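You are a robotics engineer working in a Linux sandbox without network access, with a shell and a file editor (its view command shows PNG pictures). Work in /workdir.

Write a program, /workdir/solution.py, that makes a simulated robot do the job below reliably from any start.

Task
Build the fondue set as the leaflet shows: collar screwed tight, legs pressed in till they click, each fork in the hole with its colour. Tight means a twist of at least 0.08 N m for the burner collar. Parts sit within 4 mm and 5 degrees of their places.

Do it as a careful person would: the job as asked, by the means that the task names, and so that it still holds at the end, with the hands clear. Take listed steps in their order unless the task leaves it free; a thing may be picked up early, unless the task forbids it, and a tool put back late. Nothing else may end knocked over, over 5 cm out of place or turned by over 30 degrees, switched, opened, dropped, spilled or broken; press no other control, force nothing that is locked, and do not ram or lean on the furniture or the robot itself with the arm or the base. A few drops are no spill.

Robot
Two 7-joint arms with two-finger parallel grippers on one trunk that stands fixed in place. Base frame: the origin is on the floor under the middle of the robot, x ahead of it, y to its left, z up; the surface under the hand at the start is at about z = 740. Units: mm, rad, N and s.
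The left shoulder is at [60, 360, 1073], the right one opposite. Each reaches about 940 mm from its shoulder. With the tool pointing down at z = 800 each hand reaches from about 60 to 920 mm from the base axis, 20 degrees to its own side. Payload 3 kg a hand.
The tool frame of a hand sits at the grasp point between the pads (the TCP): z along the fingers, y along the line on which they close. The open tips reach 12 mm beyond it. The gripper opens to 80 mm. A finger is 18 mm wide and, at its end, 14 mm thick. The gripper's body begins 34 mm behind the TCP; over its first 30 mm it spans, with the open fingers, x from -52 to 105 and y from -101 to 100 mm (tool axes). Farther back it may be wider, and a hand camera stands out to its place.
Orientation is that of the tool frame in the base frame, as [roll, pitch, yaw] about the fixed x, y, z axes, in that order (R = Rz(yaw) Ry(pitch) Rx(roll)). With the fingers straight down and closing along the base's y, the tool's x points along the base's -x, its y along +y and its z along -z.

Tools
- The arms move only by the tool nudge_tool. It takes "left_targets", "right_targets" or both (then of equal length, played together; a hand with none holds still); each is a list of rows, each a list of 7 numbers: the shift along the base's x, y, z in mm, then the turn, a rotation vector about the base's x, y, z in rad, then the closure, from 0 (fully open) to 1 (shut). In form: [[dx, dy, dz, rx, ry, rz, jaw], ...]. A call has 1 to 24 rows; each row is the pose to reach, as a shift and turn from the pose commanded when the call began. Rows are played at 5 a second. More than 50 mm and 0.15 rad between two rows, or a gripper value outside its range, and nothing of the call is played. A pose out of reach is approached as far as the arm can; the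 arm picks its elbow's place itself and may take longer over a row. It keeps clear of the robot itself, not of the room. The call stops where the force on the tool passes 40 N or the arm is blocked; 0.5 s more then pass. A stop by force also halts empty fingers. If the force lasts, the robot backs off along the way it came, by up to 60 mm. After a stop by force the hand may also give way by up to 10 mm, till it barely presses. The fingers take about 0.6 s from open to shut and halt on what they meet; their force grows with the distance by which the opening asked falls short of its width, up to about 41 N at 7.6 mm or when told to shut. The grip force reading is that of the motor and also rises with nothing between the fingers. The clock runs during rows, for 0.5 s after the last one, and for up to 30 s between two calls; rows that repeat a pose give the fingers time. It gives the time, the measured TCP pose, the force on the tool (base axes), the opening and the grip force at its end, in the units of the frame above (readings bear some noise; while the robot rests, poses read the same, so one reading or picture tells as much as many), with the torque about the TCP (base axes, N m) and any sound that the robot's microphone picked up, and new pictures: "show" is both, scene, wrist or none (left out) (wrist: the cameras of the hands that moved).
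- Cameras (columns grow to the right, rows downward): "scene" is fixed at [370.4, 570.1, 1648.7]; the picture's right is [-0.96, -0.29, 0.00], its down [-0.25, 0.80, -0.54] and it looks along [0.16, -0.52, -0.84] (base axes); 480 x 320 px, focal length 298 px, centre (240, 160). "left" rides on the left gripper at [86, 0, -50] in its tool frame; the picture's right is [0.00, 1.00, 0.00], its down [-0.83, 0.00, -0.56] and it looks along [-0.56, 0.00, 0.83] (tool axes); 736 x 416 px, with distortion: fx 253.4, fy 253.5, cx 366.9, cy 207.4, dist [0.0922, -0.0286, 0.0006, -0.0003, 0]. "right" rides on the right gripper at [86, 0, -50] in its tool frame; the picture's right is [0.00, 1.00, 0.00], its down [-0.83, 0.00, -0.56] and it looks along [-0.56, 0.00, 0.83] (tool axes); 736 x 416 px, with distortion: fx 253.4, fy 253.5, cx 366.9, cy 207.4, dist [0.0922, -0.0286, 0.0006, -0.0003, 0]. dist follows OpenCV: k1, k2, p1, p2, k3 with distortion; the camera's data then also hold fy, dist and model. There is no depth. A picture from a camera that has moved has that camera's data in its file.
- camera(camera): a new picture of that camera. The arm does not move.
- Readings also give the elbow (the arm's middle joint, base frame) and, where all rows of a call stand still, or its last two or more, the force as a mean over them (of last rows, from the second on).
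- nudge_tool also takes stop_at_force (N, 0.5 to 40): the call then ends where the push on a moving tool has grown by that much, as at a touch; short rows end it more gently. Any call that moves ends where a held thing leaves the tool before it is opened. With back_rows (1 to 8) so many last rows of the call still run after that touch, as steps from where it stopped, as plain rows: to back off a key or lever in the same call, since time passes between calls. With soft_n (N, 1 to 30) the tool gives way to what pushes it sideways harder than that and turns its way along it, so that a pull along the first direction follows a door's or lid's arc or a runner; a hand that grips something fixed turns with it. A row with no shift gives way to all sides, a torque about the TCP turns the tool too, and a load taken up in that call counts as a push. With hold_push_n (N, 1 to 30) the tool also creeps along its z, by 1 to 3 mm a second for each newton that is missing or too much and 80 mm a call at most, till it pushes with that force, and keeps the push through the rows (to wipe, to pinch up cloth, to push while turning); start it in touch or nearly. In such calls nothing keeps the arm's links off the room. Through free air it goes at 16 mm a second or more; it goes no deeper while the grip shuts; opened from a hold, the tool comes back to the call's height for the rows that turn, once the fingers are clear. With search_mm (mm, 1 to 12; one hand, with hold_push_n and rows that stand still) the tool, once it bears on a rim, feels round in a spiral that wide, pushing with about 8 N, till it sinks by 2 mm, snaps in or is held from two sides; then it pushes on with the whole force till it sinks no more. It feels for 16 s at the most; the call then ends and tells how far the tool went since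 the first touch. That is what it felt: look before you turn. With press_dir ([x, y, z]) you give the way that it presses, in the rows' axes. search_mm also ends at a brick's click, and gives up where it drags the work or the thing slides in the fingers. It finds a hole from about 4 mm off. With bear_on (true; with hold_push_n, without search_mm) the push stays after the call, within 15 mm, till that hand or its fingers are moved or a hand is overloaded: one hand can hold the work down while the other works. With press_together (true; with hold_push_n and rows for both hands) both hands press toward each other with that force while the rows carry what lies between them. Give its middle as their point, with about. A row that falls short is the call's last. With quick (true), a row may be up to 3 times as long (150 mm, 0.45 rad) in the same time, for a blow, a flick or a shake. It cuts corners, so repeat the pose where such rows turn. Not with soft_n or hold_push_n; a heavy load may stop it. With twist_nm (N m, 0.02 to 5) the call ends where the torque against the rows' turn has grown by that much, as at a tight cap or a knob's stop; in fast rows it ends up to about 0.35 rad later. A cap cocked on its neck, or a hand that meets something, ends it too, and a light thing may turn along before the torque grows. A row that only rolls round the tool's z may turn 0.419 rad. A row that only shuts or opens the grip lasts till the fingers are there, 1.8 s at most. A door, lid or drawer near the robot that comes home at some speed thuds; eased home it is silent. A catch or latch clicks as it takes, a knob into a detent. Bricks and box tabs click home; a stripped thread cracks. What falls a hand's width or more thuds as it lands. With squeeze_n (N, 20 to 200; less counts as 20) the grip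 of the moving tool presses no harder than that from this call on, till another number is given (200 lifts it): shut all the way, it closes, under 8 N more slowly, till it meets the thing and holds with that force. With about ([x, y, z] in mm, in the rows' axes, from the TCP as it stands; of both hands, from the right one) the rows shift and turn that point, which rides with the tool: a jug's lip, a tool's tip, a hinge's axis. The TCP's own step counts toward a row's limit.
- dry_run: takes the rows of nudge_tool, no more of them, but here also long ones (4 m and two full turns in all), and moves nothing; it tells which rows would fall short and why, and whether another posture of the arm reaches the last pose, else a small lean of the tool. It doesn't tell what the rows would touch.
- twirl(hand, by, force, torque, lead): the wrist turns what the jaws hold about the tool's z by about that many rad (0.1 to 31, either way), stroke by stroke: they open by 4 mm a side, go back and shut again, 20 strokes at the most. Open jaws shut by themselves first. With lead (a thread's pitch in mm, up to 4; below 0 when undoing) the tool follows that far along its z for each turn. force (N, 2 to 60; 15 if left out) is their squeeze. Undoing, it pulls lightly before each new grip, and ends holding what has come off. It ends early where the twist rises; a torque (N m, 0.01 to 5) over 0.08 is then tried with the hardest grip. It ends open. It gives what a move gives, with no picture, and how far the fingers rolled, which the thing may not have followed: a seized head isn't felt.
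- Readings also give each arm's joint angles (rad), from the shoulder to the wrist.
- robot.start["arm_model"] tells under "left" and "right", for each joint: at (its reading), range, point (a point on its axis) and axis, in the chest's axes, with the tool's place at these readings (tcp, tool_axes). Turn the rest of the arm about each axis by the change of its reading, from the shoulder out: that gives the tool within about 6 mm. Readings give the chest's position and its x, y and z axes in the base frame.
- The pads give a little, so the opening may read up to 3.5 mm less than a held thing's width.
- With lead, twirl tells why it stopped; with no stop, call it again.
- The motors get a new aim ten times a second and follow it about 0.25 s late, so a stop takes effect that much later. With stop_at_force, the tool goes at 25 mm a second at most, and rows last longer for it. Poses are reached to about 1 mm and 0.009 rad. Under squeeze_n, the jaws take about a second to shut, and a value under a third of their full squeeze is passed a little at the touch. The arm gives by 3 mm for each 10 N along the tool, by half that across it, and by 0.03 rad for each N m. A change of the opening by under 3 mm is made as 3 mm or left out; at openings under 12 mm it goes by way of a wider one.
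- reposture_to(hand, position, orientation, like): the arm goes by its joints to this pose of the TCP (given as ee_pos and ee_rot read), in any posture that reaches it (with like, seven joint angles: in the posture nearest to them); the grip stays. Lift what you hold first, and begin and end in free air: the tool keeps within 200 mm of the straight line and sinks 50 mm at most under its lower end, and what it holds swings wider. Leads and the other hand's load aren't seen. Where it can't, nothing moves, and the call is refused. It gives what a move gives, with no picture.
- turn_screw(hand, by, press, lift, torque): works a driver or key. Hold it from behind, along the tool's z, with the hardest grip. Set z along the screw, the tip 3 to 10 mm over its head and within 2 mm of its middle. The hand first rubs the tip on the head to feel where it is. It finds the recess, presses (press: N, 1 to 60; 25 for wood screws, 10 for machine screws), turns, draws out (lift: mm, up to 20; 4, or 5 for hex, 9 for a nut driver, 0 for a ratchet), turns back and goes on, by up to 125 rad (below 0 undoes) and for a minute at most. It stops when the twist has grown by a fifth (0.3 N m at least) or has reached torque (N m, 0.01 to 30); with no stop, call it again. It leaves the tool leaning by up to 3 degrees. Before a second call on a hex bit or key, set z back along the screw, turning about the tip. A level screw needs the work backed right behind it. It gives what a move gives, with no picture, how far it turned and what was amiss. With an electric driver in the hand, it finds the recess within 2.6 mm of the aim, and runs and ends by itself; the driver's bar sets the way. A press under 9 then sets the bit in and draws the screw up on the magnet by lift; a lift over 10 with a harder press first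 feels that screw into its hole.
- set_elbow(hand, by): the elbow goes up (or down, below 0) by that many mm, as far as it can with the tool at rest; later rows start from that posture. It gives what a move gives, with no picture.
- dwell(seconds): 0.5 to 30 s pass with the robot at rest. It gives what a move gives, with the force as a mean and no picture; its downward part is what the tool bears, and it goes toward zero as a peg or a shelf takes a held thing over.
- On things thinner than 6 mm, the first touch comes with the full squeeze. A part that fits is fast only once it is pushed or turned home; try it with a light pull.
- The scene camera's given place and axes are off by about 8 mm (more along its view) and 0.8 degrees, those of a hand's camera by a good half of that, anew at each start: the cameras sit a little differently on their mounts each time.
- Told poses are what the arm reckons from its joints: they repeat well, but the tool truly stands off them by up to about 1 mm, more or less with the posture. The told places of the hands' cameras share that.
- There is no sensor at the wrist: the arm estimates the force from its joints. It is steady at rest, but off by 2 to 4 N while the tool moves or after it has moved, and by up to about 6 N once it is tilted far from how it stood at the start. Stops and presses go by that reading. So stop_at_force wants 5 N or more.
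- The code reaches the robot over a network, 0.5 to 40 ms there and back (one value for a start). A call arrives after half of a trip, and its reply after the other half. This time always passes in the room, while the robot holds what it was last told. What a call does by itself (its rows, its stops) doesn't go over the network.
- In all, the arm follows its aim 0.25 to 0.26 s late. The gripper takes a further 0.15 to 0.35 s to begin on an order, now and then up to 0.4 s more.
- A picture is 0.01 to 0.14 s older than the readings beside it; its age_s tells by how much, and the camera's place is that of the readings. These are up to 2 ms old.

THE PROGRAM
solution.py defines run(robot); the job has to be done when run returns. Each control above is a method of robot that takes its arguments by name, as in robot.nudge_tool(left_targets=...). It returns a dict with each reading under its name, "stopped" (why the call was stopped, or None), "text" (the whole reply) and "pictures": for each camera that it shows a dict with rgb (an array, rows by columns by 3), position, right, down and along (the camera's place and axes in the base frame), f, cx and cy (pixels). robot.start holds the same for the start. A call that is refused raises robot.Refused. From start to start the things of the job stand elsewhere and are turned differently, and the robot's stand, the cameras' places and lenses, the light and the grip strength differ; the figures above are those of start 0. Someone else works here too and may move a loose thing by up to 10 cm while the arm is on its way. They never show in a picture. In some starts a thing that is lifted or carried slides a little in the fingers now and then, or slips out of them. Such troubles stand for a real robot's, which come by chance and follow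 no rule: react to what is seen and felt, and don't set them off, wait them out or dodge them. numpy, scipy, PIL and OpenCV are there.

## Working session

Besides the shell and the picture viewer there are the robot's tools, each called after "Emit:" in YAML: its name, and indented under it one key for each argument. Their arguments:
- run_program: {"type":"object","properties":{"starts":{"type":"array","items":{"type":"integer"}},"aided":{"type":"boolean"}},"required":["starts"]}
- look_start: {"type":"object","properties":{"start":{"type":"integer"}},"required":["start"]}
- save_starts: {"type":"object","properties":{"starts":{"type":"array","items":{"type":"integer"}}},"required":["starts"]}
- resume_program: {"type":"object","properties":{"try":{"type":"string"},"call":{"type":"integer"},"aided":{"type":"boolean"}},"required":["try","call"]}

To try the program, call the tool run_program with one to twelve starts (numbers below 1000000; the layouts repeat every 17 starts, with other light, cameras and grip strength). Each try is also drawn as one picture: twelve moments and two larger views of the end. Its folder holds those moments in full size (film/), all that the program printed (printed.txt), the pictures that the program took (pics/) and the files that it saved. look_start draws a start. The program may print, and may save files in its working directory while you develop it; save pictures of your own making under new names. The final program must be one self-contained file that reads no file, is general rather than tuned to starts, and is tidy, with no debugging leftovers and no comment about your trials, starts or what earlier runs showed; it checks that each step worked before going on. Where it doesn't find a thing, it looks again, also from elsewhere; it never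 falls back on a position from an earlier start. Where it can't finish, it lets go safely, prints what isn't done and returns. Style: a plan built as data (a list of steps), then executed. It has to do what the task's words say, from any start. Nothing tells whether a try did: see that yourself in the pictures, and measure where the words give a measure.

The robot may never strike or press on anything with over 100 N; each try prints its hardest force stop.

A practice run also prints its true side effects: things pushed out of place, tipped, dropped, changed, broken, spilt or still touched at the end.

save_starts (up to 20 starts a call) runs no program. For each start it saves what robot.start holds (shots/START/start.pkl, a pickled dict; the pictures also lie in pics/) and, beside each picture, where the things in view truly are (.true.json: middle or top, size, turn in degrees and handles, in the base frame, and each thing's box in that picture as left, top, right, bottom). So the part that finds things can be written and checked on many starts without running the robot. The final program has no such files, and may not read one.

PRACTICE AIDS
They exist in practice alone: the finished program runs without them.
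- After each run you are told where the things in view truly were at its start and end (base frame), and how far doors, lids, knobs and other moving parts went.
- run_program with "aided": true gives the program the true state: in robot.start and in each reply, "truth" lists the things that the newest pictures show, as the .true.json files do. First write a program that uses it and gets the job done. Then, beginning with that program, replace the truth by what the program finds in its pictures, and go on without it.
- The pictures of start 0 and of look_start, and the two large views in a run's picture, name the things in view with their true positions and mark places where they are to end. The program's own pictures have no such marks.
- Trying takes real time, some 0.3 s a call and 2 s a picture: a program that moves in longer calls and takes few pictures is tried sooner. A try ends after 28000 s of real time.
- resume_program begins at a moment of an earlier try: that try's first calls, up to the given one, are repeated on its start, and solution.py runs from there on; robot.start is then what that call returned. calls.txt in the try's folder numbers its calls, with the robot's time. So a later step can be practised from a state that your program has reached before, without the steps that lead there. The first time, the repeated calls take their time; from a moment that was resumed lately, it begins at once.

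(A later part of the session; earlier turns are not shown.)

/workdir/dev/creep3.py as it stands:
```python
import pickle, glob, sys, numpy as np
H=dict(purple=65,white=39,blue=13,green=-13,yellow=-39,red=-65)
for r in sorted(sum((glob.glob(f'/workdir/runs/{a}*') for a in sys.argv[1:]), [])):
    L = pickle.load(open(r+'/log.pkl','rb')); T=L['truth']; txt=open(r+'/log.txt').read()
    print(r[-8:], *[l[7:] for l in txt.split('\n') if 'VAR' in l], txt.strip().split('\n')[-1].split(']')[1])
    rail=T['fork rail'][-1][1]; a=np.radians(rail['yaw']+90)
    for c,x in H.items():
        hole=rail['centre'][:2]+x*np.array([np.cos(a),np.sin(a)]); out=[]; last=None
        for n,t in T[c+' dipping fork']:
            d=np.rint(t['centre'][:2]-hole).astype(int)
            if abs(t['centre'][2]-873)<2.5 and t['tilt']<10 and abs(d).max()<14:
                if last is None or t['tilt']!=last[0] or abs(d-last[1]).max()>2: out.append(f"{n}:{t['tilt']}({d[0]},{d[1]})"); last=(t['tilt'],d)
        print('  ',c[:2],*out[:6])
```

```bash
cd /workdir && cat src/60_skills.py; diff tmp/src_035/70_job.py src/70_job.py
```

```text
# -------------------------------------------------------------------------------------------- skills

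def track(scene, thing, views, mm=4.0, least=PRESENT):
    """Refits a thing near where it was, if the views bear that out; returns the guess."""
    kind = TUMBLED[thing.kind] if thing.toppled else thing.kind
    guess = scene.fit(views, Guess(kind, thing.pose, (mm, mm, 0.7, 0.005, 0.005, mm / kind.radius)), thing)
    if not guess.refuted(least):
        thing.pose = guess.best
        scene.place_board(scene.board.pose)
    return guess


def refresh(scene, view, *known):
    """Refits the loose things near the camera, which may have been nudged."""
    for thing in scene.others(*known):
        if thing.seat is None and thing.kind.outlines and length(thing.centre - spot(view.camera)) < 260:
            track(scene, thing, [view], 1.5, SURE)


def slid_pose(arm, views, widest):
    """The likeliest pose of the held thing if it has slid down in the fingers, or swung by up to the widest angle."""
    drop, swing = (grid.ravel() for grid in np.meshgrid(np.arange(-6, 36, 1.5), np.arange(-widest, widest, 0.02)))
    poses = arm.pose @ shift(*np.outer(unit(-arm.pose[2, :3] * (1, 0, 1)), drop)) @ turn(Y, swing) @ inverse(arm.grip)
    return poses[np.argmax(likeness(views, arm.held.kind, poses, close=True) * fairness(views, arm.held, poses))]


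def fairness(views, thing, poses):
    """Makes poses count for less where less of the thing would show than where it is thought to be."""
    shown, usual = (sum(view.edge_support(thing.kind.edges, each)[1] for view in views) for each in (poses, thing.pose))
    return np.minimum(1, shown / (usual + 1e-6))


def gauge_grip(scene, arm, views):
    """Measures how the held thing lies in the fingers; returns the guess that fits. The first view is the hand's own."""
    thing, tool, alone, is_fork = arm.held, arm.pose, len(views) == 1, arm.held.kind in FORKS.values()
    if is_fork:
        views = views[1:]       # its own hand's camera sees it end on
        slack = (1.5, 0.7, 1.5, 0.03, 0.025, 0.03) if len(views) > 1 else (1.5, 0.4, 1.5, 0.004, 0.025, 0.004)
    else:
        slack = (2, 0.7, 2, 0.05, 0.04, 0.07) if arm.opening < 8 else (1.5, 0.5, 1.5, 0.012, 0.025, 0.012)
    kept = Guess(thing.kind, thing.pose, np.multiply(slack, (0.3, 1, 0.3, 0.7, 0.3, 0.7) if alone and arm.opening > 8 else 1), frame=tool)
    if alone and thing.kind.awkward:
        return kept
    guess, merit = kept, (scene.fit(views, kept, thing).merit or 0) * fairness(views, thing, kept.best)
    if len(views) > is_fork:
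        looser = slack if is_fork else (*slack[:5], 0.07)
        moved = scene.fit(views, Guess(thing.kind, slid_pose(arm, views, 0.4 if alone else 1.2), looser, frame=tool), thing)
        if (moved.merit or 0) * fairness(views, thing, moved.best) > max(merit + 0.1, PRESENT + 0.05):
            guess, merit = moved, moved.merit
    if merit > LIKELY:
        arm.finds_held_at(guess.best)
    else:
        kept.change[:] = 0
    return guess


def widest_opening(scene, thing, hold):
    """The opening of the fingers for the way down to a thing, as wide as its neighbours allow."""
    room, openings = Room(scene, hold.arm, scene.others(thing), False), np.linspace(hold.grip.opening, hold.grip.width + LEAST_SPARE, 5)
    tools = raised(hold.pose @ hold.grip.pose, np.array([3, 12, 35]))
    gaps = np.array([room.distances(apply(tools, hand_skin(opening)), 3.5).min() for opening in openings])
    return openings[np.argmax(gaps > gaps[-1] - 0.1)]


def check_ends(view, leg):
    """Makes sure that a lying leg has its foot where it is thought to be: the peg there is the thicker one."""
    near, far = sorted((leg.pose, leg.pose @ shift(z=105) @ turn(X, np.pi)), key=lambda pose: length(spot(pose) - spot(view.camera)))
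    _, pixels, normals, seen = view.trace(post(3.35, 2, 8, gap=0.7), near)
    excess = np.median(view.find_edges(pixels, 1.4 * normals, np.zeros(len(pixels)), 2.5)[0].reshape(2, -1), 1).mean()
    if seen.all() and leg.pose is not (near if excess > 0 else far):
        leg.pose = near if excess > 0 else far
        raise Trouble("it lies the other way round")


def take_hold(scene, thing, hold):
    """Comes down on a thing, looking at it all the way, and grips it."""
    arm, grip, opening = hold.arm, hold.grip, widest_opening(scene, thing, hold)
    if any(each.held for each in scene.arms):
        raise Trouble("a hand is not free")
    park(scene, scene.partner(arm))
    thing.pose = planned = hold.pose
    thing.tried.append((arm, grip))
    thing.places.append(planned)
    arm.set_opening(opening)
    travel(scene, arm, raised(planned @ grip.pose, STANDOFF), hold.posture)
    above, least, views = thing.cloud[:, 2].max() - spot(planned @ grip.pose)[2] + 24, PRESENT - 0.07 * thing.doubts, []
    for height in (above, 0, 0):
        views = views[-1:] + [scene.look(arm)]
        seen = track(scene, thing, views[-1:], least=least)
        gone = (seen.merit or 0) < least if height else seen.refuted(min(least, ABSENT))
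        if gone or length(thing.centre - apply(planned, [thing.kind.middle])[0]) > 10:
            thing.lost, thing.doubts = True, thing.doubts + 1
            raise Trouble("it is not where it was")
        track(scene, thing, views, 1.5)
        goal = raised(thing.pose @ grip.pose, height)
        if height:
            refresh(scene, views[-1], thing)
            arm.move(goal)
        elif length(spot(goal) - spot(arm.pose)) > 1.5:
            over = raised(goal, spot(arm.pose)[2] - spot(goal)[2])
            if length(spot(over) - spot(arm.pose)) > 1.5:
                arm.move(over, 5)
            if arm.feel(goal):
                thing.lost = True
                raise Trouble("the fingers met something")
    if thing.kind is LEG and lean(thing.pose) > 0.6:
        check_ends(views[-1], thing)
    arm.set_opening(0, squeeze_n=20 if thing.kind is CUP else 200)
    if not max(grip.width - 5, 1.5) < arm.opening < grip.width + 4:
        arm.set_opening(opening)
        thing.lost = True
        raise Trouble("the fingers missed it")
    taken = inverse(thing.pose) @ arm.pose
    taken = taken @ shift(y=spot(inverse(taken) @ grip.pose)[1])
    arm.grip = swung(taken, np.cross(taken[:3, 1], unit(grip.pose[:3, 1] * (1, 1, 0))), spot(taken))
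    arm.held, arm.span, arm.sounds = thing, arm.opening, ""


def pick(scene, thing, hold):
    take_hold(scene, thing, hold)
    hold.arm.move(raised(hold.arm.pose, 35), 12)
    view = scene.look(hold.arm)
    gauge_grip(scene, hold.arm, [view])
    refresh(scene, view, thing)


def hold_at(scene, arm, goal):
    """How the arm can put the held thing at a goal as it lies in the fingers, or None."""
    room = Room(scene, arm, scene.others(arm.held), mind_partner=False)
    return cheapest(Stance(room, arm.held.kind, goal, [Grip(arm.grip, arm.opening - 2, arm.opening, 0)]))


def bring_over(scene, arm, goal, height):
    """Carries the held thing to a height above its goal; returns the goal, turned as suits the arm."""
    hold = hold_at(scene, arm, goal)
    if not hold:
        raise Trouble("it cannot be put there as it lies in the fingers")
    arm.held.places.append(hold.pose)
    travel(scene, arm, raised(hold.pose @ arm.grip, height), hold.posture)
    return hold.pose


def let_go(scene, arm):
    """Opens the fingers a little and, with the other hand out of the way, lifts them clear."""
    thing, arm.held = arm.held, None
    if arm.jaw == 1:
        arm.set_opening(arm.opening + 12)
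    park(scene, scene.partner(arm))
    arm.move(raised(arm.pose, thing.cloud[:, 2].max() - spot(arm.pose)[2] + 60), 15)


def set_down(scene, arm, goal):
    """Puts the held thing on the table."""
    goal = bring_over(scene, arm, goal, 25)
    gauge_grip(scene, arm, [scene.look(arm)])
    arm.move(raised(goal @ arm.grip, 8))
    arm.feel(raised(goal @ arm.grip, -4), 6, 2)
    arm.held.pose, arm.held.tried = goal, []
    let_go(scene, arm)


def put_aside(scene, arm):
    """Frees the hand: puts what it holds on the nearest clear part of the table that it can reach."""
    thing = arm.held
    goals = (goal for pitch in (None, np.pi / 2)[:1 + (thing.kind in TUMBLED)]
             for goal in some_of(free_spots(scene, thing, thing.centre, pitch), 100) if hold_at(scene, arm, goal))
    for _, goal in zip(range(3), goals):
        with suppress(Trouble):
            set_down(scene, arm, goal)
        if not arm.held:
            return


def abandon(scene, arm):
    """If the fingers pinch something, lowers it till it bears on what is under it, and opens them."""
    if arm.jaw == 1 and arm.opening > SHUT:
        arm.feel(raised(arm.pose, scene.level + 15 - spot(arm.pose)[2]), 6)
        arm.held = None
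        arm.set_opening(arm.opening + 12)


def lift_clear(scene, arm):
    """Raises a hand that is near something; by feel, if no way up is sure to be free."""
    if Room(scene, arm, scene.others(arm.held)).gaps(arm.pose[None], arm.joints[None], moving_skin(arm), 20)[0] < 20:
        for goal in raised(arm.pose, np.array([100, 60, 30])):
            with suppress(Trouble):
                return travel(scene, arm, goal, arm.track(goal[None], arm.joints[None])[0][0])
        arm.feel(raised(arm.pose, 60))


def regain(scene, keep_hold):
    """After a mishap: lifts the hands, frees them unless they are to keep hold, and finds what has been lost."""
    for thing in scene.lost():
        let_sink(scene, thing)
    for arm in scene.arms:
        if not arm.held:
            abandon(scene, arm)         # the fingers may have caught the end of what slipped
        lift_clear(scene, arm)
    for arm in scene.arms:
        if arm.held and not keep_hold:
            put_aside(scene, arm)
    for thing in scene.lost():
        find_again(scene, thing)


def persist(scene, action, thing, *arguments, attempts=10):
    """Does something to a thing, with fresh attempts after mishaps."""
    for attempt in range(attempts):
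        try:
            if attempt or scene.lost() or any(arm.held for arm in scene.arms):
                regain(scene, keep_hold=attempt % 2 == 1)
            return action(scene, thing, *arguments)
        except Trouble as trouble:
            print(f"Mishap with the {thing.kind.name}: {trouble}.")
            if attempt == attempts - 1 or isinstance(trouble, Missing):
                raise
82a83,88
> def way_down(fitting, goal):
>     """The poses of a thing in short steps from over its seat to under it; a fork is set down most softly."""
>     slow_from = 3 if fitting.leans else -13
>     return raised(goal, np.r_[np.arange(fitting.entry + 1.5, slow_from, -2.5), np.arange(slow_from, -13, -1.0)])
> 
> 
85a92
>     thing.fitters.append(arm)
91c98
<             arm.feel(shift(x, y, -12) @ goal @ arm.grip, 7, 2.5)
---
>             arm.play(way_down(fitting, shift(x, y) @ goal) @ arm.grip, stop_at_force=7)
94d100
<                 park(scene, scene.partner(arm))
98a105
>     regain(scene, keep_hold=False)
133,139c140,157
< def lean_over(scene, arm):
<     """Stands a fork's foot in a corner of its hole and leans it toward the same corner, where it can tilt the least."""
<     aside = rotate(scene.board.pose, unit(Y - X))
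<     cornered = shift(*5.5 * aside) @ arm.pose
<     arm.move(raised(cornered, 2), 3)
<     arm.feel(raised(cornered, -5), 6, 2)
<     arm.move(swung(arm.pose, 0.02 * np.cross(Z, aside), spot(arm.held.pose)), 3)
---
> PRY = [1.2]
> def tip_over(scene, arm):
>     """Leaves a fork nearly upright in its wide, square hole.
> 
>     It leans the least with its foot in the corner into which it falls. So, loose between the fingers, it is first
>     tilted the other way, which levers its foot into that corner, and then tipped over.
>     """
>     start, foot, (along, across, _) = arm.pose, spot(arm.held.pose), scene.board.pose[:3, :3].T
>     closing = start[:3, 1] * np.sign(start[:3, 1] @ (along + 0.1 * across))
>     corner = along + across * np.sign(closing @ across)
>     arm.play([swung(start, 0.014 * np.cross(corner, Z), foot)])
>     arm.set_opening(22)
>     lever, slack = (spot(start) - foot)[2] / FORK_DEPTH - 1, (arm.opening - 12.4) / 2 * closing
>     fallen, levered, tipped = (side * (FORK_PLAY + lever * (FORK_PLAY - side * aside)) * corner for side, aside in ((-1, 0), (-1, PRY[0]), (1, 1.0)))
>     deeper = unit(start[:3, 2] * (1, 1, 0)) * max(spot(arm.grip)[0] - 5, 0)
>     for offset in (fallen, fallen + deeper, levered - slack + deeper, tipped + slack + deeper, tipped + deeper):
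>         arm.play(glide(arm.pose, shift(*offset) @ start, 4))
>         TRACE(arm)
211a230
>             park(scene, scene.partner(arm))
214c233
<             lean_over(scene, arm)
---
>             tip_over(scene, arm)
218c237
<             let_go(arm)
---
>             let_go(scene, arm)
284c303
< FORK_SET = [Fitting(FORKS[colour], shift(x, 145, 0), 45, (RAIL,), (-5, 5), leans=True, limits=(5, 0.15))
---
> FORK_SET = [Fitting(FORKS[colour], shift(x, 145, 0), FORK_DEPTH, (RAIL,), (-11, 18), leans=True, limits=(5, 0.15))
```

```bash
cd /workdir && python3 dev/creep3.py 039 040; for r in 039_start113 040_start113; do echo == $r; awk '/^def lean_over/,/^def spun_pose/' runs/$r/solution.py; awk '/^VARI|^VARS|^def dev_run/,0' runs/$r/solution.py | tail -20; done
```

```text
start102 VAR ((-2.8, 2.8), (-0.013, 0.013), 1)  END rss=345 t=1143 real=2092
   pu 142:2(-2,4) 143:3(-3,5) 269:6(-7,7) 312:7(-7,7)
   wh 269:2(-2,3) 270:4(-5,5) 360:5(-5,6)
   bl 312:2(-4,4) 359:3(-4,4)
   gr 359:2(-3,3) 360:3(-5,3)
   ye 410:2(-3,4) 432:3(-3,4)
   re 449:2(-3,3) 450:3(-4,4)
start104 VAR ((-2.8, 2.8), (-0.013, 0.013), -2.5)  END rss=324 t=950 real=1657
   pu 165:2(-2,2) 320:3(-3,3) 321:4(-6,4) 361:5(-6,5)
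   wh 230:2(-2,2) 320:3(-4,4) 321:5(-6,5) 416:6(-7,7) 417:7(-7,7)
   bl 280:2(-1,2) 320:4(-4,5) 321:7(-7,7)
   gr 321:2(-3,3)
   ye 362:2(-3,3) 363:3(-5,3) 409:4(-5,5)
   re 416:2(0,4)
start105 VAR ((2.8, 2.8), (0.013, 0.013), 1)  END rss=398 t=1125 real=1831
   pu 155:2(2,3) 156:3(4,4) 236:4(5,5) 355:5(6,6)
   wh 236:2(2,3) 237:3(5,4) 306:4(5,5) 355:5(6,5)
   bl 306:2(2,4) 307:3(3,4) 355:4(5,5)
   gr 355:2(2,4) 356:3(4,4)
   ye 405:2(4,3)
   re 458:2(3,4)
start109 VAR ((-2.8, 2.8), (-0.013, 0.013), 1)  END rss=324 t=1100 real=1907
   pu 148:2(-1,3) 149:5(-6,4) 210:6(-6,6) 315:7(-6,8) 322:6(-7,-6) 328:7(-7,-8)
   wh 210:1(-1,3) 211:2(-1,3) 322:6(-5,7) 327:5(-5,5) 328:6(-5,7) 338:7(-6,7)
   bl 271:2(-1,3) 272:5(-6,3) 308:6(-6,6) 315:7(-6,7) 320:6(-5,7) 322:7(-7,-8)
   gr 338:2(-3,4) 339:4(-5,5) 378:5(-6,6)
   ye 378:2(-3,4) 379:3(-4,4)
   re 445:2(-3,3) 446:3(-4,4)
start110 VAR ((-3.2, 1.2), (-0.013, 0.015), 1)  END rss=310 t=1245 real=2011
   pu 162:1(-2,3) 163:4(-5,2) 352:6(-7,7) 462:7(-7,7)
   wh 245:3(-3,4) 352:4(-5,5) 407:5(-6,6)
   bl 352:2(-2,2) 353:3(-4,5) 407:4(-5,6)
   gr 407:2(-3,3)
   ye 462:2(-3,3) 463:5(-6,6) 517:6(-5,8)
   re 517:2(-3,3)
start111 VAR ((2.8, 2.8), (0.013, 0.013), 1)  END rss=340 t=1020 real=1750
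   pu 145:2(2,3) 146:3(5,3) 204:4(5,4) 412:5(6,5)
   wh 204:2(2,2) 205:4(6,4) 266:5(6,5) 412:6(7,6)
   bl 266:2(2,3) 267:5(7,4)
   gr 309:2(3,2) 310:3(5,1) 360:4(5,3)
   ye 360:2(3,2) 361:4(5,3)
   re 412:2(3,3) 413:3(5,3)
start112 VAR ((-3.2, 1.2), (-0.013, 0.015), 1)  END rss=323 t=1002 real=1719
   pu 136:2(-2,3) 137:5(-7,5) 161:6(-7,6)
   wh 238:2(-3,4) 239:3(-4,4) 376:4(-5,5)
   bl 288:1(-2,3) 289:4(-4,5)
   gr 331:1(-2,2) 332:2(-3,2)
   ye 376:2(-3,2)
   re 419:2(-3,2) 420:3(-4,4)
start113 VAR ((-2.8, 2.8), (-0.013, 0.013), -2.5)  END rss=324 t=926 real=1627
   pu 146:1(-2,2) 147:2(-2,2) 272:3(-4,3)
   wh 210:2(-2,2) 272:3(-4,4) 348:4(-5,4)
   bl 272:2(-2,3) 309:3(-4,3)
   gr 309:2(-2,2)
   ye 349:2(-3,3)
   re 386:2(-2,3)
start102 VAR ((2.8, 1.2), (0.013, 0.015), 0.08)  END rss=328 t=770 real=2410
   pu
   wh
   bl
   gr
   ye
   re
start104 VAR ((-2.8, 1.2), (-0.013, 0.015), 0.08)  END rss=325 t=1037 real=2099
   pu 189:2(-1,0) 190:5(-5,6) 192:6(-5,6) 252:7(-6,7)
   wh 253:1(-2,2) 254:2(-2,2) 344:4(-5,4)
   bl 299:1(-2,2) 343:2(-3,2) 344:3(-5,3)
   gr 344:1(-3,2) 345:3(-3,5)
   ye 388:1(-3,2) 389:3(-3,4)
   re 433:2(-3,2) 434:3(-3,5)
start105 VAR ((2.8, 1.2), (0.013, 0.015), 0)  END rss=397 t=1151 real=2074
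   pu 155:2(2,2) 156:5(7,3) 233:6(7,6)
   wh 233:1(2,2) 234:2(4,3) 390:3(4,4)
   bl 312:2(2,3) 313:5(7,3)
   gr 390:2(2,3) 391:6(7,7) 437:7(7,8)
   ye 438:2(3,3) 439:5(7,2) 491:5(7,5) 492:6(7,5)
   re 491:2(3,3) 492:3(4,4)
start109 VAR ((2.8, 1.2), (0.013, 0.015), 0.08)  END rss=352 t=1258 real=2507
   pu 208:2(3,2) 209:4(6,0)
   wh 270:3(3,2) 271:5(8,3)
   bl 319:2(3,2) 320:5(7,-2) 497:6(7,-7)
   gr 382:2(4,3) 383:3(5,3)
   ye 427:2(4,2) 428:3(6,0)
   re 497:2(4,1) 498:3(6,0)
start110 VAR ((-2.8, 1.2), (-0.013, 0.015), 0)  END rss=314 t=1258 real=2190
   pu 164:1(-1,2) 165:3(-3,5) 246:4(-3,5) 357:5(-5,6) 412:7(-7,8)
   wh 246:1(-1,2) 247:2(-2,5) 357:4(-4,6) 412:5(-6,6)
   bl 358:1(-2,2) 359:3(-3,5) 412:4(-5,5)
   gr 413:1(-3,3) 414:3(-5,2) 470:4(-5,5)
   ye 475:2(-3,2) 476:3(-3,6)
   re 530:2(-3,3) 531:3(-3,5)
start111 VAR ((2.8, 1.2), (0.013, 0.015), 0)  END rss=331 t=1029 real=1988
   pu 149:1(3,2) 150:2(3,3) 367:3(3,4)
   wh 215:2(3,2) 216:4(6,4) 366:5(6,5) 419:6(7,6)
   bl 278:2(2,2) 279:5(7,3)
   gr 322:2(3,3) 323:3(5,3) 418:4(5,4)
   ye 367:2(4,3) 368:4(5,5) 418:5(5,6)
   re 419:2(4,3) 420:4(6,3)
start112 VAR ((-2.8, 1.2), (-0.013, 0.015), 0)  END rss=324 t=917 real=1778
   pu 136:1(-1,3) 137:3(-2,5) 309:4(-4,6) 354:5(-6,6)
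   wh 199:1(-2,3) 200:2(-2,3) 354:4(-5,5)
   bl 265:2(-2,2) 266:4(-2,6) 354:6(-6,8)
   gr 309:1(-2,1) 310:2(-3,0) 354:4(-6,4) 404:5(-6,5)
   ye 355:2(-2,1) 356:4(-5,4) 404:5(-5,5)
   re 405:2(-3,2)
start113 VAR ((-2.8, 1.2), (-0.013, 0.015), 0.08)  END rss=338 t=976 real=1893
   pu 154:2(-3,3) 155:4(-4,6) 422:5(-6,6)
   wh 217:2(-3,2) 218:3(-3,5) 381:4(-4,6)
   bl 279:2(-2,3) 280:5(-7,3) 382:6(-7,5)
   gr 341:2(-2,3) 342:5(-7,3) 381:6(-7,6)
   ye 382:2(-3,2) 383:4(-3,6)
   re 423:2(-3,2) 424:4(-4,6)
== 039_start113
VARS = [((2.8, 2.8), (.013, .013), 1), ((-2.8, 2.8), (-.013, .013), 1), ((-3.2, 1.2), (-.013, .015), 1), ((-2.8, 2.8), (-.013, .013), -2.5)]
def dev_run(robot):
    global FORK_END
    k = int(abs(robot.start['left_ee_pos'][0] + robot.start['right_ee_pos'][1]) * 10) % 4
    FORK_FOOT[:2], FORK_LEAN[:2], FORK_END = VARS[k]; say('!! VAR', VARS[k])
    sc = Scene(robot); survey(sc)
    build_in(sc, FORK_RAIL)
    build_in(sc, FORK_SET)
    p = apply(sc.board.pose, [(0, 145, 120)])[0]
    arm = nearest_arm(sc, p); look_at(sc, arm, p, (), (300, 360))
== 040_start113
VARS = [((2.8, 1.2), (.013, .015), 0), ((2.8, 1.2), (.013, .015), .08), ((-2.8, 1.2), (-.013, .015), 0), ((-2.8, 1.2), (-.013, .015), .08)]
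def dev_run(robot):
    k = int(abs(robot.start['left_ee_pos'][0] + robot.start['right_ee_pos'][1]) * 10) % 4
    FORK_FOOT[:2], FORK_LEAN[:2], HIGH[0] = VARS[k]; say('!! VAR', VARS[k])
    sc = Scene(robot); survey(sc)
    build_in(sc, FORK_RAIL)
    build_in(sc, FORK_SET)
    p = apply(sc.board.pose, [(0, 145, 120)])[0]
    arm = nearest_arm(sc, p); look_at(sc, arm, p, (), (300, 360))
```

```bash
cd /workdir; ls dev tmp | head -150
```

```text
dev:
base0.py
build.sh
cal0.pkl
cals.pkl
cam0.py
creep.py
creep2.py
creep3.py
drops.py
e1.py
e2.py
e3.py
e4.py
e5.py
ed.py
ends.py
fake.py
fk2.py
fk3.py
fk4.py
fk5.py
fk6.py
fk7.py
fk8.py
forks.py
from.py
g1.py
g2.py
g3.py
g4.py
gaps.py
hook.py
lib.py
m1.py
m2.py
m3.py
m4.py
m5.py
meas.py
merits.py
moves.py
pos.pkl
replay.py
resume.sh
show.sh
t1.py
t10.py
t11.py
t12.py
t13.py
t14.py
t15.py
t16.py
t17.py
t18.py
t19.py
t2.py
t20.py
t21.py
t22.py
t23.py
t24.py
t25.py
t26.py
t27.py
t28.py
t29.py
t3.py
t30.py
t31.py
t32.py
t33.py
t34.py
t35.py
t36.py
t37.py
t38.py
t39.py
t4.py
t40.py
t41.py
t42.py
t43.py
t5.py
t50.py
t51.py
t52.py
t53.py
t54.py
t55.py
t6.py
t60.py
t61.py
t62.py
t7.py
t8.py
t9.py
tl.py
tr.py
v1.py
v2.py
v3.py
x1.py
x2.py
x3.py
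x_corner.py
x_creep.py
x_fork.py
x_pot.py

tmp:
a.png
args.py
b.png
e1.py
e2.py
e3.py
e4.py
e5.py
f.txt
f1.txt
f2.txt
fa.txt
fake_a0.txt
fake_b0.txt
fake_c0.txt
fake_c1.txt
fb.txt
forkcases.pkl
l0.png
l1.png
leaf.png
mont.py
noway10.pkl
noway4.pkl
o1
o2
p1.txt
p2.txt
s1.png
s2.png
s3.png
s4.png
src_021
src_023
src_024
src_025
src_025pre
src_026
```

```bash
cd /workdir && for r in 039_start113 040_start113; do echo == $r; grep -n 'FORK_FOOT\|FORK_LEAN\|FORK_END' runs/$r/solution.py | head -20; done; diff <(sed -n '/---- assembly/,/---- dev hooks/p' runs/039_start113/solution.py) <(sed -n '/---- assembly/,/---- dev hooks/p' runs/040_start113/solution.py); echo ======; diff <(sed -n '1,/---- dev hooks/p' runs/039_start113/solution.py) <(cat src/*.py)
```

```text
== 039_start113
1892:FORK_FOOT, FORK_LEAN, FORK_END = np.array([2.8, 2.8, 0]), np.array([0.013, 0.013, 0]), 1
1899:    heights = np.r_[spread_over(fitting.entry + 1.5, FORK_END, 2.5), FORK_END]
1901:    feet = spot(goal) + np.outer(heights, Z) + np.outer(shares, rotate(scene.board.pose, FORK_FOOT))
1902:    return shift(*feet.T) @ turn(np.cross(Z, rotate(scene.board.pose, FORK_LEAN)), shares) @ shift(*-spot(goal)) @ goal
2240:    global FORK_END
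2242:    FORK_FOOT[:2], FORK_LEAN[:2], FORK_END = VARS[k]; say('!! VAR', VARS[k])
== 040_start113
1901:FORK_FOOT, FORK_LEAN = np.array([2.8, 1.2, 0]), np.array([0.013, 0.015, 0])
1910:    feet = spot(goal) + np.outer(heights, Z) + np.outer(shares, rotate(scene.board.pose, FORK_FOOT))
1911:    return shift(*feet.T) @ turn(np.cross(Z, rotate(scene.board.pose, FORK_LEAN)), shares) @ shift(*-spot(goal)) @ goal
2251:    FORK_FOOT[:2], FORK_LEAN[:2], HIGH[0] = VARS[k]; say('!! VAR', VARS[k])
81c81
< FORK_FOOT, FORK_LEAN, FORK_END = np.array([2.8, 2.8, 0]), np.array([0.013, 0.013, 0]), 1
---
> FORK_FOOT, FORK_LEAN = np.array([2.8, 1.2, 0]), np.array([0.013, 0.015, 0])
88c88
<     heights = np.r_[spread_over(fitting.entry + 1.5, FORK_END, 2.5), FORK_END]
---
>     heights = np.r_[np.arange(fitting.entry + 1.5, 4, -2.5), np.arange(3, -12, -1.0)]
96a97
>     thing.fitters.append(arm)
======
201a202
> FORK_DEPTH, FORK_PLAY = 45.0, 2.0       # of a fork's hole; the play is that to each of its four sides
874,878d874
<     def open_slowly(self, by):
<         closures = 1 - np.linspace(self.opening, self.opening + by, 8)[1:] / FULL_OPENING
<         self.jaw = float(closures[-1])
<         self.call("nudge_tool", **{f"{self.name}_targets": [[0, 0, 0, 0, 0, 0, closure] for closure in closures.tolist()]})
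< 
911c907,908
<     tried: list = field(default_factory=list)       # the arms and grips that have gone for it
---
>     tried: list = field(default_factory=list)       # the arms and grips that have gone for it where it lies
>     fitters: list = field(default_factory=list)     # the arms that have tried to build it in
1038,1039c1035,1039
< def route(room, goal, posture):
<     """The lowest way up, across and down to a goal that keeps its distance: poses, and a posture for each."""
---
> def route(room, goal, posture, least):
>     """The lowest way up, across and down to a goal that keeps its distance: poses, and a posture for each; or None.
> 
>     Going up and down, the distance is the least one given, unless it is smaller at the way's ends.
>     """
1044c1044
<     allowed = np.minimum(room.gaps(ends, postures, skin, 10), 10) - 2
---
>     allowed = np.minimum(room.gaps(ends, postures, skin, 10) - 2, least)
1048c1048
<     for rise, sag, (straight, pull) in product((0, 30, 65, 110, 170, 240), sags, ((True, 0), (False, 0), (False, 0.15))):
---
>     for rise, sag, (straight, pull) in product((0, 30, 65, 100, 135, 175, 240), sags, ((True, 0), (False, 0), (False, 0.15))):
1064,1065d1063
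<     if best is None:
<         raise Trouble(f"the {arm.name} arm finds no way")
1086c1084,1087
<         poses, postures = route(room, goal, posture)
---
>         way = route(room, goal, posture, 8) or route(room, goal, posture, 4)
>         if not way:
>             raise Trouble(f"the {arm.name} arm finds no way")
>         poses, postures = way
1310a1312
> HIGH = [0]
1339,1340c1341,1343
<         if kind in FORKS.values() and lean(pose) < 0.2:     # a fork stands steadiest if the hand is in line with the rail
<             self.costs += 6 * np.abs(self.tools[..., :3, 1] @ room.scene.board.pose[:3, 0])
---
>         if kind in FORKS.values() and lean(pose) < 0.2:     # to tip a fork over, the pads should face a corner of its hole
>             self.costs += 6 * np.abs(self.tools[..., :3, 1] @ (room.scene.board.pose @ turn(Z, -np.pi / 6))[:3, 0])
>             self.costs += [[HIGH[0] * max(200 - spot(grip.pose)[2], 0)] for grip in choice]
1417a1421,1422
>     for put in puts:
>         put.costs += max(thing.fitters.count(put.room.arm) - 1, 0)
1737,1740c1742
<         if thing.kind in FORKS.values():
<             arm.open_slowly(24)
<         else:
<             arm.set_opening(arm.opening + 12)
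---
>         arm.set_opening(arm.opening + 12)
1892,1902c1894,1897
< FORK_FOOT, FORK_LEAN, FORK_END = np.array([2.8, 2.8, 0]), np.array([0.013, 0.013, 0]), 1
< 
< 
< def way_down(scene, fitting, goal):
<     """The poses of a thing in short steps from over its seat to under it."""
<     if not fitting.leans:
<         return raised(goal, np.arange(fitting.entry + 1.5, -13, -2.5))
<     heights = np.r_[spread_over(fitting.entry + 1.5, FORK_END, 2.5), FORK_END]
<     shares = np.interp(heights, (8, 36), (1, 0))
<     feet = spot(goal) + np.outer(heights, Z) + np.outer(shares, rotate(scene.board.pose, FORK_FOOT))
<     return shift(*feet.T) @ turn(np.cross(Z, rotate(scene.board.pose, FORK_LEAN)), shares) @ shift(*-spot(goal)) @ goal
---
> def way_down(fitting, goal):
>     """The poses of a thing in short steps from over its seat to under it; a fork is set down most softly."""
>     slow_from = 3 if fitting.leans else -13
>     return raised(goal, np.r_[np.arange(fitting.entry + 1.5, slow_from, -2.5), np.arange(slow_from, -13, -1.0)])
1907a1903
>     thing.fitters.append(arm)
1913c1909
<             arm.play(way_down(scene, fitting, shift(x, y) @ goal) @ arm.grip, stop_at_force=7)
---
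>             arm.play(way_down(fitting, shift(x, y) @ goal) @ arm.grip, stop_at_force=7)
1954a1951,1970
> PRY = [1.2]
> def tip_over(scene, arm):
>     """Leaves a fork nearly upright in its wide, square hole.
> 
>     It leans the least with its foot in the corner into which it falls. So, loose between the fingers, it is first
>     tilted the other way, which levers its foot into that corner, and then tipped over.
>     """
>     start, foot, (along, across, _) = arm.pose, spot(arm.held.pose), scene.board.pose[:3, :3].T
>     closing = start[:3, 1] * np.sign(start[:3, 1] @ (along + 0.1 * across))
>     corner = along + across * np.sign(closing @ across)
>     arm.play([swung(start, 0.014 * np.cross(corner, Z), foot)])
>     arm.set_opening(22)
>     lever, slack = (spot(start) - foot)[2] / FORK_DEPTH - 1, (arm.opening - 12.4) / 2 * closing
>     fallen, levered, tipped = (side * (FORK_PLAY + lever * (FORK_PLAY - side * aside)) * corner for side, aside in ((-1, 0), (-1, PRY[0]), (1, 1.0)))
>     deeper = unit(start[:3, 2] * (1, 1, 0)) * max(spot(arm.grip)[0] - 5, 0)
>     for offset in (fallen, fallen + deeper, levered - slack + deeper, tipped + slack + deeper, tipped + deeper):
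>         arm.play(glide(arm.pose, shift(*offset) @ start, 4))
>         TRACE(arm)
> 
> 
2026a2043,2044
>         if fitting.leans:
>             tip_over(scene, arm)
2096c2114
< FORK_SET = [Fitting(FORKS[colour], shift(x, 145, 0), 45, (RAIL,), (-11, 18), leans=True, limits=(5, 0.15))
---
> FORK_SET = [Fitting(FORKS[colour], shift(x, 145, 0), FORK_DEPTH, (RAIL,), (-11, 18), leans=True, limits=(5, 0.15))
2141,2143d2158
< 
< 
< # ---- dev hooks
```

```bash
cd /workdir && for r in 039_start113 039_start104 039_start111 040_start111 040_start113; do echo == $r; grep -v '    fit' runs/$r/log.txt | sed -n '/=== 14/,$p' | grep 'inserted\|stopped\|pick ' | cut -c1-130; done
```

```text
== 039_start113
[90]   pick left [573. 286. 760.] cost 3.1 grip [ 10.   0. 150.] z [-0.96  0.   -0.28] q [ 0.38  0.14 -0.24  2.63 -0.35  0.11  0.6
[114]    l {'stop_at_force': 6} [568.4 455.3 755.3] F [ 0.8 -0.6  1.3] op 10.7 | stopped in row 7 
[116]   pick left [610. 455. 747.] cost 1.6 grip [ 10.   0. 200.] z [-0.96  0.   -0.28] q [-0.44  0.16  0.26  2.67  0.25  0.04 -0.
[146]    l {'stop_at_force': 7} [708.6  55.3 966.1] F [ 1.2 -0.3 -0.8] op 10.4 | stopped in row 11 
[146]   inserted at [ 2.04 -2.33  2.7 ] F [ 1.2 -0.3 -0.8]
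[159]   pick left [582. 219. 760.] cost 3.2 grip [ 10.   0. 150.] z [-0.96  0.   -0.28] q [ 0.48  0.18 -0.21  2.54 -0.4   0.17  0.
[180]    l {'stop_at_force': 6} [608.2 476.2 756.8] F [ 2.5 -1.8  0.1] op 10.7 | stopped in row 6 
[182]   pick left [645. 455. 747.] cost 1.7 grip [ 10.   0. 200.] z [-0.96  0.   -0.28] q [-0.31  0.27  0.06  2.41  0.61  0.32 -1.
[210]   inserted at [ 2.53 -2.9  -0.54] F [-2.   0.   3.4]
[222]   pick left [569. 321. 760.] cost 3.7 grip [ 10.   0. 150.] z [-0.96  0.   -0.28] q [ 0.29  0.12 -0.23  2.67 -0.3   0.08  0.
[241]    l {'stop_at_force': 6} [532.9 455.  755.6] F [ 0.9 -1.9  1. ] op 10.7 | stopped in row 7 
[243]   pick left [575. 455. 747.] cost 1.6 grip [ 10.   0. 150.] z [-0.96  0.   -0.28] q [-0.39  0.19  0.21  2.62  0.21  0.06 -0.
[272]    l {'stop_at_force': 7} [659.   55.7 915.7] F [ 0.3 -1.6 -0.3] op 10.7 | stopped in row 11 
[272]   inserted at [ 2.45 -3.59  0.33] F [ 0.3 -1.6 -0.3]
[284]   pick left [586. 186. 760.] cost 1.5 grip [  4.   0. 153.] z [-0.96  0.   -0.28] q [ 0.54  0.23 -0.21  2.5  -0.41  0.19  0.
[309]   inserted at [ 3.22 -2.88  0.37] F [-0.7 -0.5  4. ]
[322]   pick left [565. 354. 760.] cost 0.4 grip [  4.   0. 138.] z [-0.96  0.   -0.28] q [ 0.18  0.15 -0.18  2.65 -0.18  0.06  0.
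[349]   inserted at [ 3.51 -3.26 -0.02] F [ 1.6 -3.2  3.4]
[360]   pick left [578. 254. 760.] cost 0.4 grip [  4.   0. 153.] z [-0.96  0.   -0.28] q [ 0.48  0.17 -0.28  2.6  -0.37  0.11  0.
[386]   inserted at [ 2.3  -2.93  0.07] F [ 0.9 -1.4  3.4]
== 039_start104
[115]   pick left [650. 396. 760.] cost 8.1 grip [ 10.   0. 150.] z [-0.88  0.   -0.48] q [ 0.02  0.31 -0.    2.33  1.39  0.13 -1.
[132]    l {'stop_at_force': 6} [538.3 617.1 757.8] F [1.4 0.3 1.9] op 10.6 | stopped in row 7 
[134]   pick left [575. 595. 747.] cost 2.0 grip [ 10.   0. 200.] z [-0.96  0.   -0.28] q [-0.59  0.27  0.01  2.38  0.62  0.44 -1.
[165]   inserted at [ 1.79 -2.45 -0.08] F [-0.6 -0.2  4.5]
[179]   pick left [630. 332. 761.] cost 2.9 grip [ 10.   0. 150.] z [-0.96  0.   -0.28] q [-0.07  0.24  0.12  2.47  0.24  0.17 -0.
[196]    l {'stop_at_force': 6} [532.7 560.  757.6] F [ 1.1 -0.4  0.8] op 10.3 | stopped in row 6 
[198]   pick left [575. 560. 747.] cost 1.8 grip [ 10.   0. 200.] z [-0.96  0.   -0.28] q [-0.79  0.17  0.39  2.64  0.49  0.1  -0.
[230]   inserted at [ 1.7  -2.72 -0.68] F [-0.4  0.8  3.3]
[243]   pick left [659. 429. 761.] cost 2.7 grip [ 10.   0. 200.] z [-0.96  0.   -0.28] q [-0.29  0.22  0.14  2.48  0.44  0.21 -0.
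[273]    l {'stop_at_force': 7} [ 664.4  152.6 1011.6] F [0.4 0.1 1.8] op 10.6 | stopped in row 4 
[276]    l {'stop_at_force': 7} [ 666.2  152.5 1011.9] F [-0.9  2.3  2. ] op 10.6 | stopped in row 4 
[280]   inserted at [ 0.15 -3.23  0.11] F [-0.3  0.2  5.4]
[292]   pick left [621. 299. 760.] cost 0.7 grip [  4.   0. 138.] z [-0.96  0.   -0.28] q [ 0.01  0.27  0.1   2.45  0.17  0.15 -0.
[321]   inserted at [ 2.06 -2.28  0.06] F [0.6 1.6 5.1]
[333]   pick left [669. 463. 761.] cost 0.6 grip [  4.   0. 153.] z [-0.96  0.   -0.28] q [-0.26  0.35  0.07  2.28  0.38  0.28 -0.
[362]    l {'stop_at_force': 7} [610.7 157.5 918.9] F [0.5 0.7 2.3] op 10.6 | stopped in row 11 
[362]   inserted at [ 3.67 -2.77  0.1 ] F [0.5 0.7 2.3]
[374]   pick left [640. 365. 761.] cost 0.5 grip [  4.   0. 153.] z [-0.96  0.   -0.28] q [-0.15  0.27  0.13  2.44  0.29  0.18 -0.
[406]    l {'stop_at_force': 7} [590.7 154.9 964. ] F [0.4 1.2 2.1] op 10.6 | stopped in row 4 
[409]    l {'stop_at_force': 7} [591.8 153.8 963.6] F [1.9 2.3 1.7] op 10.6 | stopped in row 4 
[412]    l {'stop_at_force': 7} [591.1 155.4 963.5] F [-0.2  1.9  1.1] op 10.6 | stopped in row 4 
[416]   inserted at [ 2.67 -2.9   0.17] F [-1.  -0.2  6. ]
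== 039_start111
[94]   pick left [467. 369. 760.] cost 5.7 grip [  7.   0. 150.] z [-1.  0. -0.] q [-0.01 -0.1  -0.    2.84 -0.    0.4   0.1 ]
[113]    l {'stop_at_force': 6} [477.3 524.9 753.7] F [-0.2 -1.3  0. ] op 10.8 | stopped in row 6 
[115]   pick left [520. 525. 747.] cost 1.7 grip [ 10.   0. 150.] z [-0.96  0.   -0.28] q [-0.83  0.14  0.5   2.7   0.47  0.06 -0.
[145]   inserted at [-2.99 -2.53  1.37] F [ 2.4 -4.5  4.6]
[157]   pick left [475. 301. 761.] cost 7.0 grip [  7.   0. 150.] z [-1.  0. -0.] q [ 0.17 -0.07 -0.    2.8  -0.    0.41  0.28]
[175]    l {'stop_at_force': 6} [638.5 281.9 754.8] F [-0.1 -3.2  0.4] op 10.4 | stopped in row 7 
[177]   pick left [660. 245. 747.] cost 1.6 grip [ 10.   0. 200.] z [-0.96  0.   -0.28] q [ 0.03  0.34  0.03  2.28  0.56  0.43 -1.
[204]   inserted at [-2.9  -3.    0.91] F [ 1.7 -4.   1.9]
[215]   pick left [463. 402. 761.] cost 5.5 grip [  7.   0. 150.] z [-1.  0. -0.] q [-0.1  -0.11 -0.    2.84 -0.    0.4   0.02]
[233]    l {'stop_at_force': 6} [553.5 511.  754. ] F [ 2.5 -1.5  0.9] op 10.8 | stopped in row 6 
[235]   pick left [590. 490. 747.] cost 1.6 grip [ 10.   0. 200.] z [-0.96  0.   -0.28] q [-0.37  0.19  0.02  2.52  0.71  0.33 -1.
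[266]   inserted at [-3.01 -3.72  1.95] F [ 2.7 -5.5  1.5]
[277]   pick left [480. 268. 761.] cost 4.0 grip [ 10.   0. 206.] z [-0.73 -0.   -0.68] q [ 0.3  -0.19  0.01  2.93 -2.38  0.41 -0.
[309]   inserted at [-2.6  -3.78  1.6 ] F [-1.2 -4.4  2.1]
[320]   pick left [459. 436. 761.] cost 1.5 grip [  4.   0. 138.] z [-0.96  0.   -0.28] q [ 0.29 -0.06 -0.52  2.97 -0.05 -0.05 -0.
[360]   inserted at [-3.29 -3.35  0.71] F [ 1.1 -3.9  4. ]
[371]   pick right [471. 335. 761.] cost 1.6 grip [  4.   0. 153.] z [-0.96  0.   -0.28] q [ 1.17  0.91 -0.07  1.26 -0.25  0.84  1
[412]   inserted at [-3.55 -2.04  1.08] F [ 1.3  1.5 -1.7]
== 040_start111
[97]   pick left [467. 369. 760.] cost 5.5 grip [  7.   0. 150.] z [-1.  0. -0.] q [-0.01 -0.1  -0.    2.84 -0.    0.4   0.1 ]
[115]    l {'stop_at_force': 6} [477.5 525.1 754.1] F [-1.  -1.8 -1.1] op 10.8 | stopped in row 6 
[117]   pick left [520. 525. 747.] cost 1.7 grip [ 10.   0. 150.] z [-0.96  0.   -0.28] q [-0.83  0.14  0.5   2.7   0.47  0.06 -0.
[149]    l {'stop_at_force': 7} [601.5 157.6 915.8] F [ 0.2 -3.9  2.9] op 10.4 | stopped in row 9 
[149]   inserted at [-2.93 -0.92  0.15] F [ 0.2 -3.9  2.9]
[162]   pick left [475. 302. 761.] cost 6.4 grip [  7.   0. 150.] z [-1.  0. -0.] q [ 0.17 -0.07 -0.    2.8   0.    0.41  0.27]
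[182]    l {'stop_at_force': 6} [553.1 511.5 754.4] F [ 1.1 -2.   1.6] op 10.4 | stopped in row 7 
[184]   pick left [590. 490. 747.] cost 1.6 grip [ 10.   0. 200.] z [-0.96  0.   -0.28] q [-0.37  0.19  0.02  2.52  0.71  0.33 -1.
[215]    l {'stop_at_force': 7} [578.6 158.9 966.8] F [ 2.4 -4.3  2.2] op 10.4 | stopped in row 9 
[215]   inserted at [-3.3  -1.22 -0.27] F [ 2.4 -4.3  2.2]
[226]   pick left [463. 403. 761.] cost 6.3 grip [  7.   0. 150.] z [-1.  0. -0.] q [-0.1  -0.11 -0.    2.85 -0.    0.4   0.  ]
[244]    l {'stop_at_force': 6} [588.  511.3 754.4] F [-0.4 -3.5  1.3] op 10.4 | stopped in row 6 
[246]   pick left [625. 490. 747.] cost 1.6 grip [ 10.   0. 200.] z [-0.96  0.   -0.28] q [-0.37  0.26  0.03  2.42  0.64  0.35 -1.
[278]    l {'stop_at_force': 7} [553.1 158.5 967.8] F [ 0.2 -3.   2.4] op 10.4 | stopped in row 10 
[278]   inserted at [-3.09 -0.25  0.36] F [ 0.2 -3.   2.4]
[289]   pick left [480. 269. 760.] cost 4.1 grip [ 10.   0. 206.] z [-0.73 -0.   -0.68] q [ 0.31 -0.19  0.01  2.93 -2.37  0.41 -0.
[322]    l {'stop_at_force': 7} [526.5 162.4 971.2] F [ 0.8 -3.9  1.5] op 10.4 | stopped in row 8 
[322]   inserted at [-2.84 -2.15  0.29] F [ 0.8 -3.9  1.5]
[332]   pick left [460. 436. 761.] cost 1.5 grip [  4.   0. 138.] z [-0.96  0.   -0.28] q [ 0.18 -0.06 -0.38  2.96  0.04 -0.04 -0.
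[367]    l {'stop_at_force': 7} [505.4 158.2 904. ] F [ 0.9 -5.   2.3] op 10.8 | stopped in row 9 
[367]   inserted at [-2.87 -0.65  0.14] F [ 0.9 -5.   2.3]
[378]   pick right [471. 337. 761.] cost 1.7 grip [  4.   0. 153.] z [-0.96  0.   -0.28] q [ 1.17  0.92 -0.07  1.25 -0.24  0.85  1
[419]    r {'stop_at_force': 7} [481.4 158.6 919.3] F [ 1.6  2.1 -0.8] op 10.8 | stopped in row 10 
[419]   inserted at [-3.47 -1.51  0.15] F [ 1.6  2.1 -0.8]
== 040_start113
[97]   pick left [574. 286. 760.] cost 3.3 grip [ 10.   0. 150.] z [-0.96  0.   -0.28] q [ 0.38  0.14 -0.24  2.63 -0.35  0.11  0.6
[123]    l {'stop_at_force': 6} [764.6 350.9 756.6] F [ 1.1 -0.8  2.5] op 10.7 | stopped in row 6 
[125]   pick left [785. 315. 747.] cost 1.8 grip [ 10.   0. 200.] z [-0.96  0.   -0.28] q [-0.12  0.63  0.04  1.78  0.39  0.65 -1.
[154]    l {'stop_at_force': 7} [709.5  55.4 965.4] F [-0.5 -1.4  2.3] op 10.7 | stopped in row 10 
[154]   inserted at [ 1.61 -0.6  -0.37] F [-0.5 -1.4  2.3]
[167]   pick left [582. 219. 761.] cost 3.5 grip [ 10.   0. 150.] z [-0.96  0.   -0.28] q [ 0.48  0.18 -0.21  2.54 -0.4   0.17  0.
[188]    l {'stop_at_force': 6} [763.6 246.8 757.2] F [ 0.8 -3.2  0.3] op 10.4 | stopped in row 6 
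[190]   pick left [785. 210. 747.] cost 1.8 grip [ 10.   0. 200.] z [-0.96  0.   -0.28] q [ 0.04  0.62  0.04  1.8   0.38  0.6  -1.
[217]    l {'stop_at_force': 7} [683.9  54.3 965.3] F [ 1.1 -0.2 -0.4] op 10.7 | stopped in row 10 
[217]   inserted at [ 2.06 -0.87 -0.52] F [ 1.1 -0.2 -0.4]
[229]   pick left [569. 319. 760.] cost 3.4 grip [ 10.   0. 150.] z [-0.96  0.   -0.28] q [ 0.27  0.12 -0.2   2.66 -0.29  0.09  0.
[250]    l {'stop_at_force': 6} [729.6 281.  755.3] F [ 0.8 -0.1  1.9] op 10.7 | stopped in row 6 
[252]   pick left [750. 245. 747.] cost 1.7 grip [ 10.   0. 200.] z [-0.96  0.   -0.28] q [-0.01  0.53  0.04  1.95  0.43  0.55 -1.
[279]    l {'stop_at_force': 7} [657.8  55.1 965.6] F [ 0.8 -2.6  1.1] op 10.7 | stopped in row 10 
[279]   inserted at [ 1.13 -1.26 -0.05] F [ 0.8 -2.6  1.1]
[291]   pick left [586. 186. 760.] cost 2.4 grip [ 10.   0. 150.] z [-0.96  0.   -0.28] q [ 0.52  0.22 -0.19  2.49 -0.41  0.2   0.
[312]    l {'stop_at_force': 6} [764.6 281.9 756. ] F [ 0.9 -0.4  0. ] op 10.7 | stopped in row 7 
[314]   pick left [785. 245. 747.] cost 1.7 grip [ 10.   0. 200.] z [-0.96  0.   -0.28] q [-0.01  0.62  0.04  1.8   0.38  0.61 -1.
[341]    l {'stop_at_force': 7} [632.5  55.2 966. ] F [-0.8 -0.5  0.5] op 10.7 | stopped in row 10 
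[341]   inserted at [ 0.81 -2.01  0.37] F [-0.8 -0.5  0.5]
[353]   pick left [565. 354. 761.] cost 1.4 grip [  4.   0. 204.] z [-0.96  0.   -0.28] q [ 0.48  0.02 -0.54  2.82 -0.6   0.02  0.
[382]    l {'stop_at_force': 7} [610.7  54.8 969.7] F [ 0.1 -2.1  1.1] op 10.9 | stopped in row 8 
[382]   inserted at [ 2.74 -1.5   0.22] F [ 0.1 -2.1  1.1]
[394]   pick left [577. 253. 761.] cost 1.0 grip [  4.   0. 204.] z [-0.96  0.   -0.28] q [ 0.71  0.08 -0.5   2.73 -0.58  0.09  0.
[423]    l {'stop_at_force': 7} [584.6  54.2 970.2] F [ 1.1 -0.7  0.1] op 10.9 | stopped in row 9 
[423]   inserted at [ 3.05 -1.    0.36] F [ 1.1 -0.7  0.1]
```

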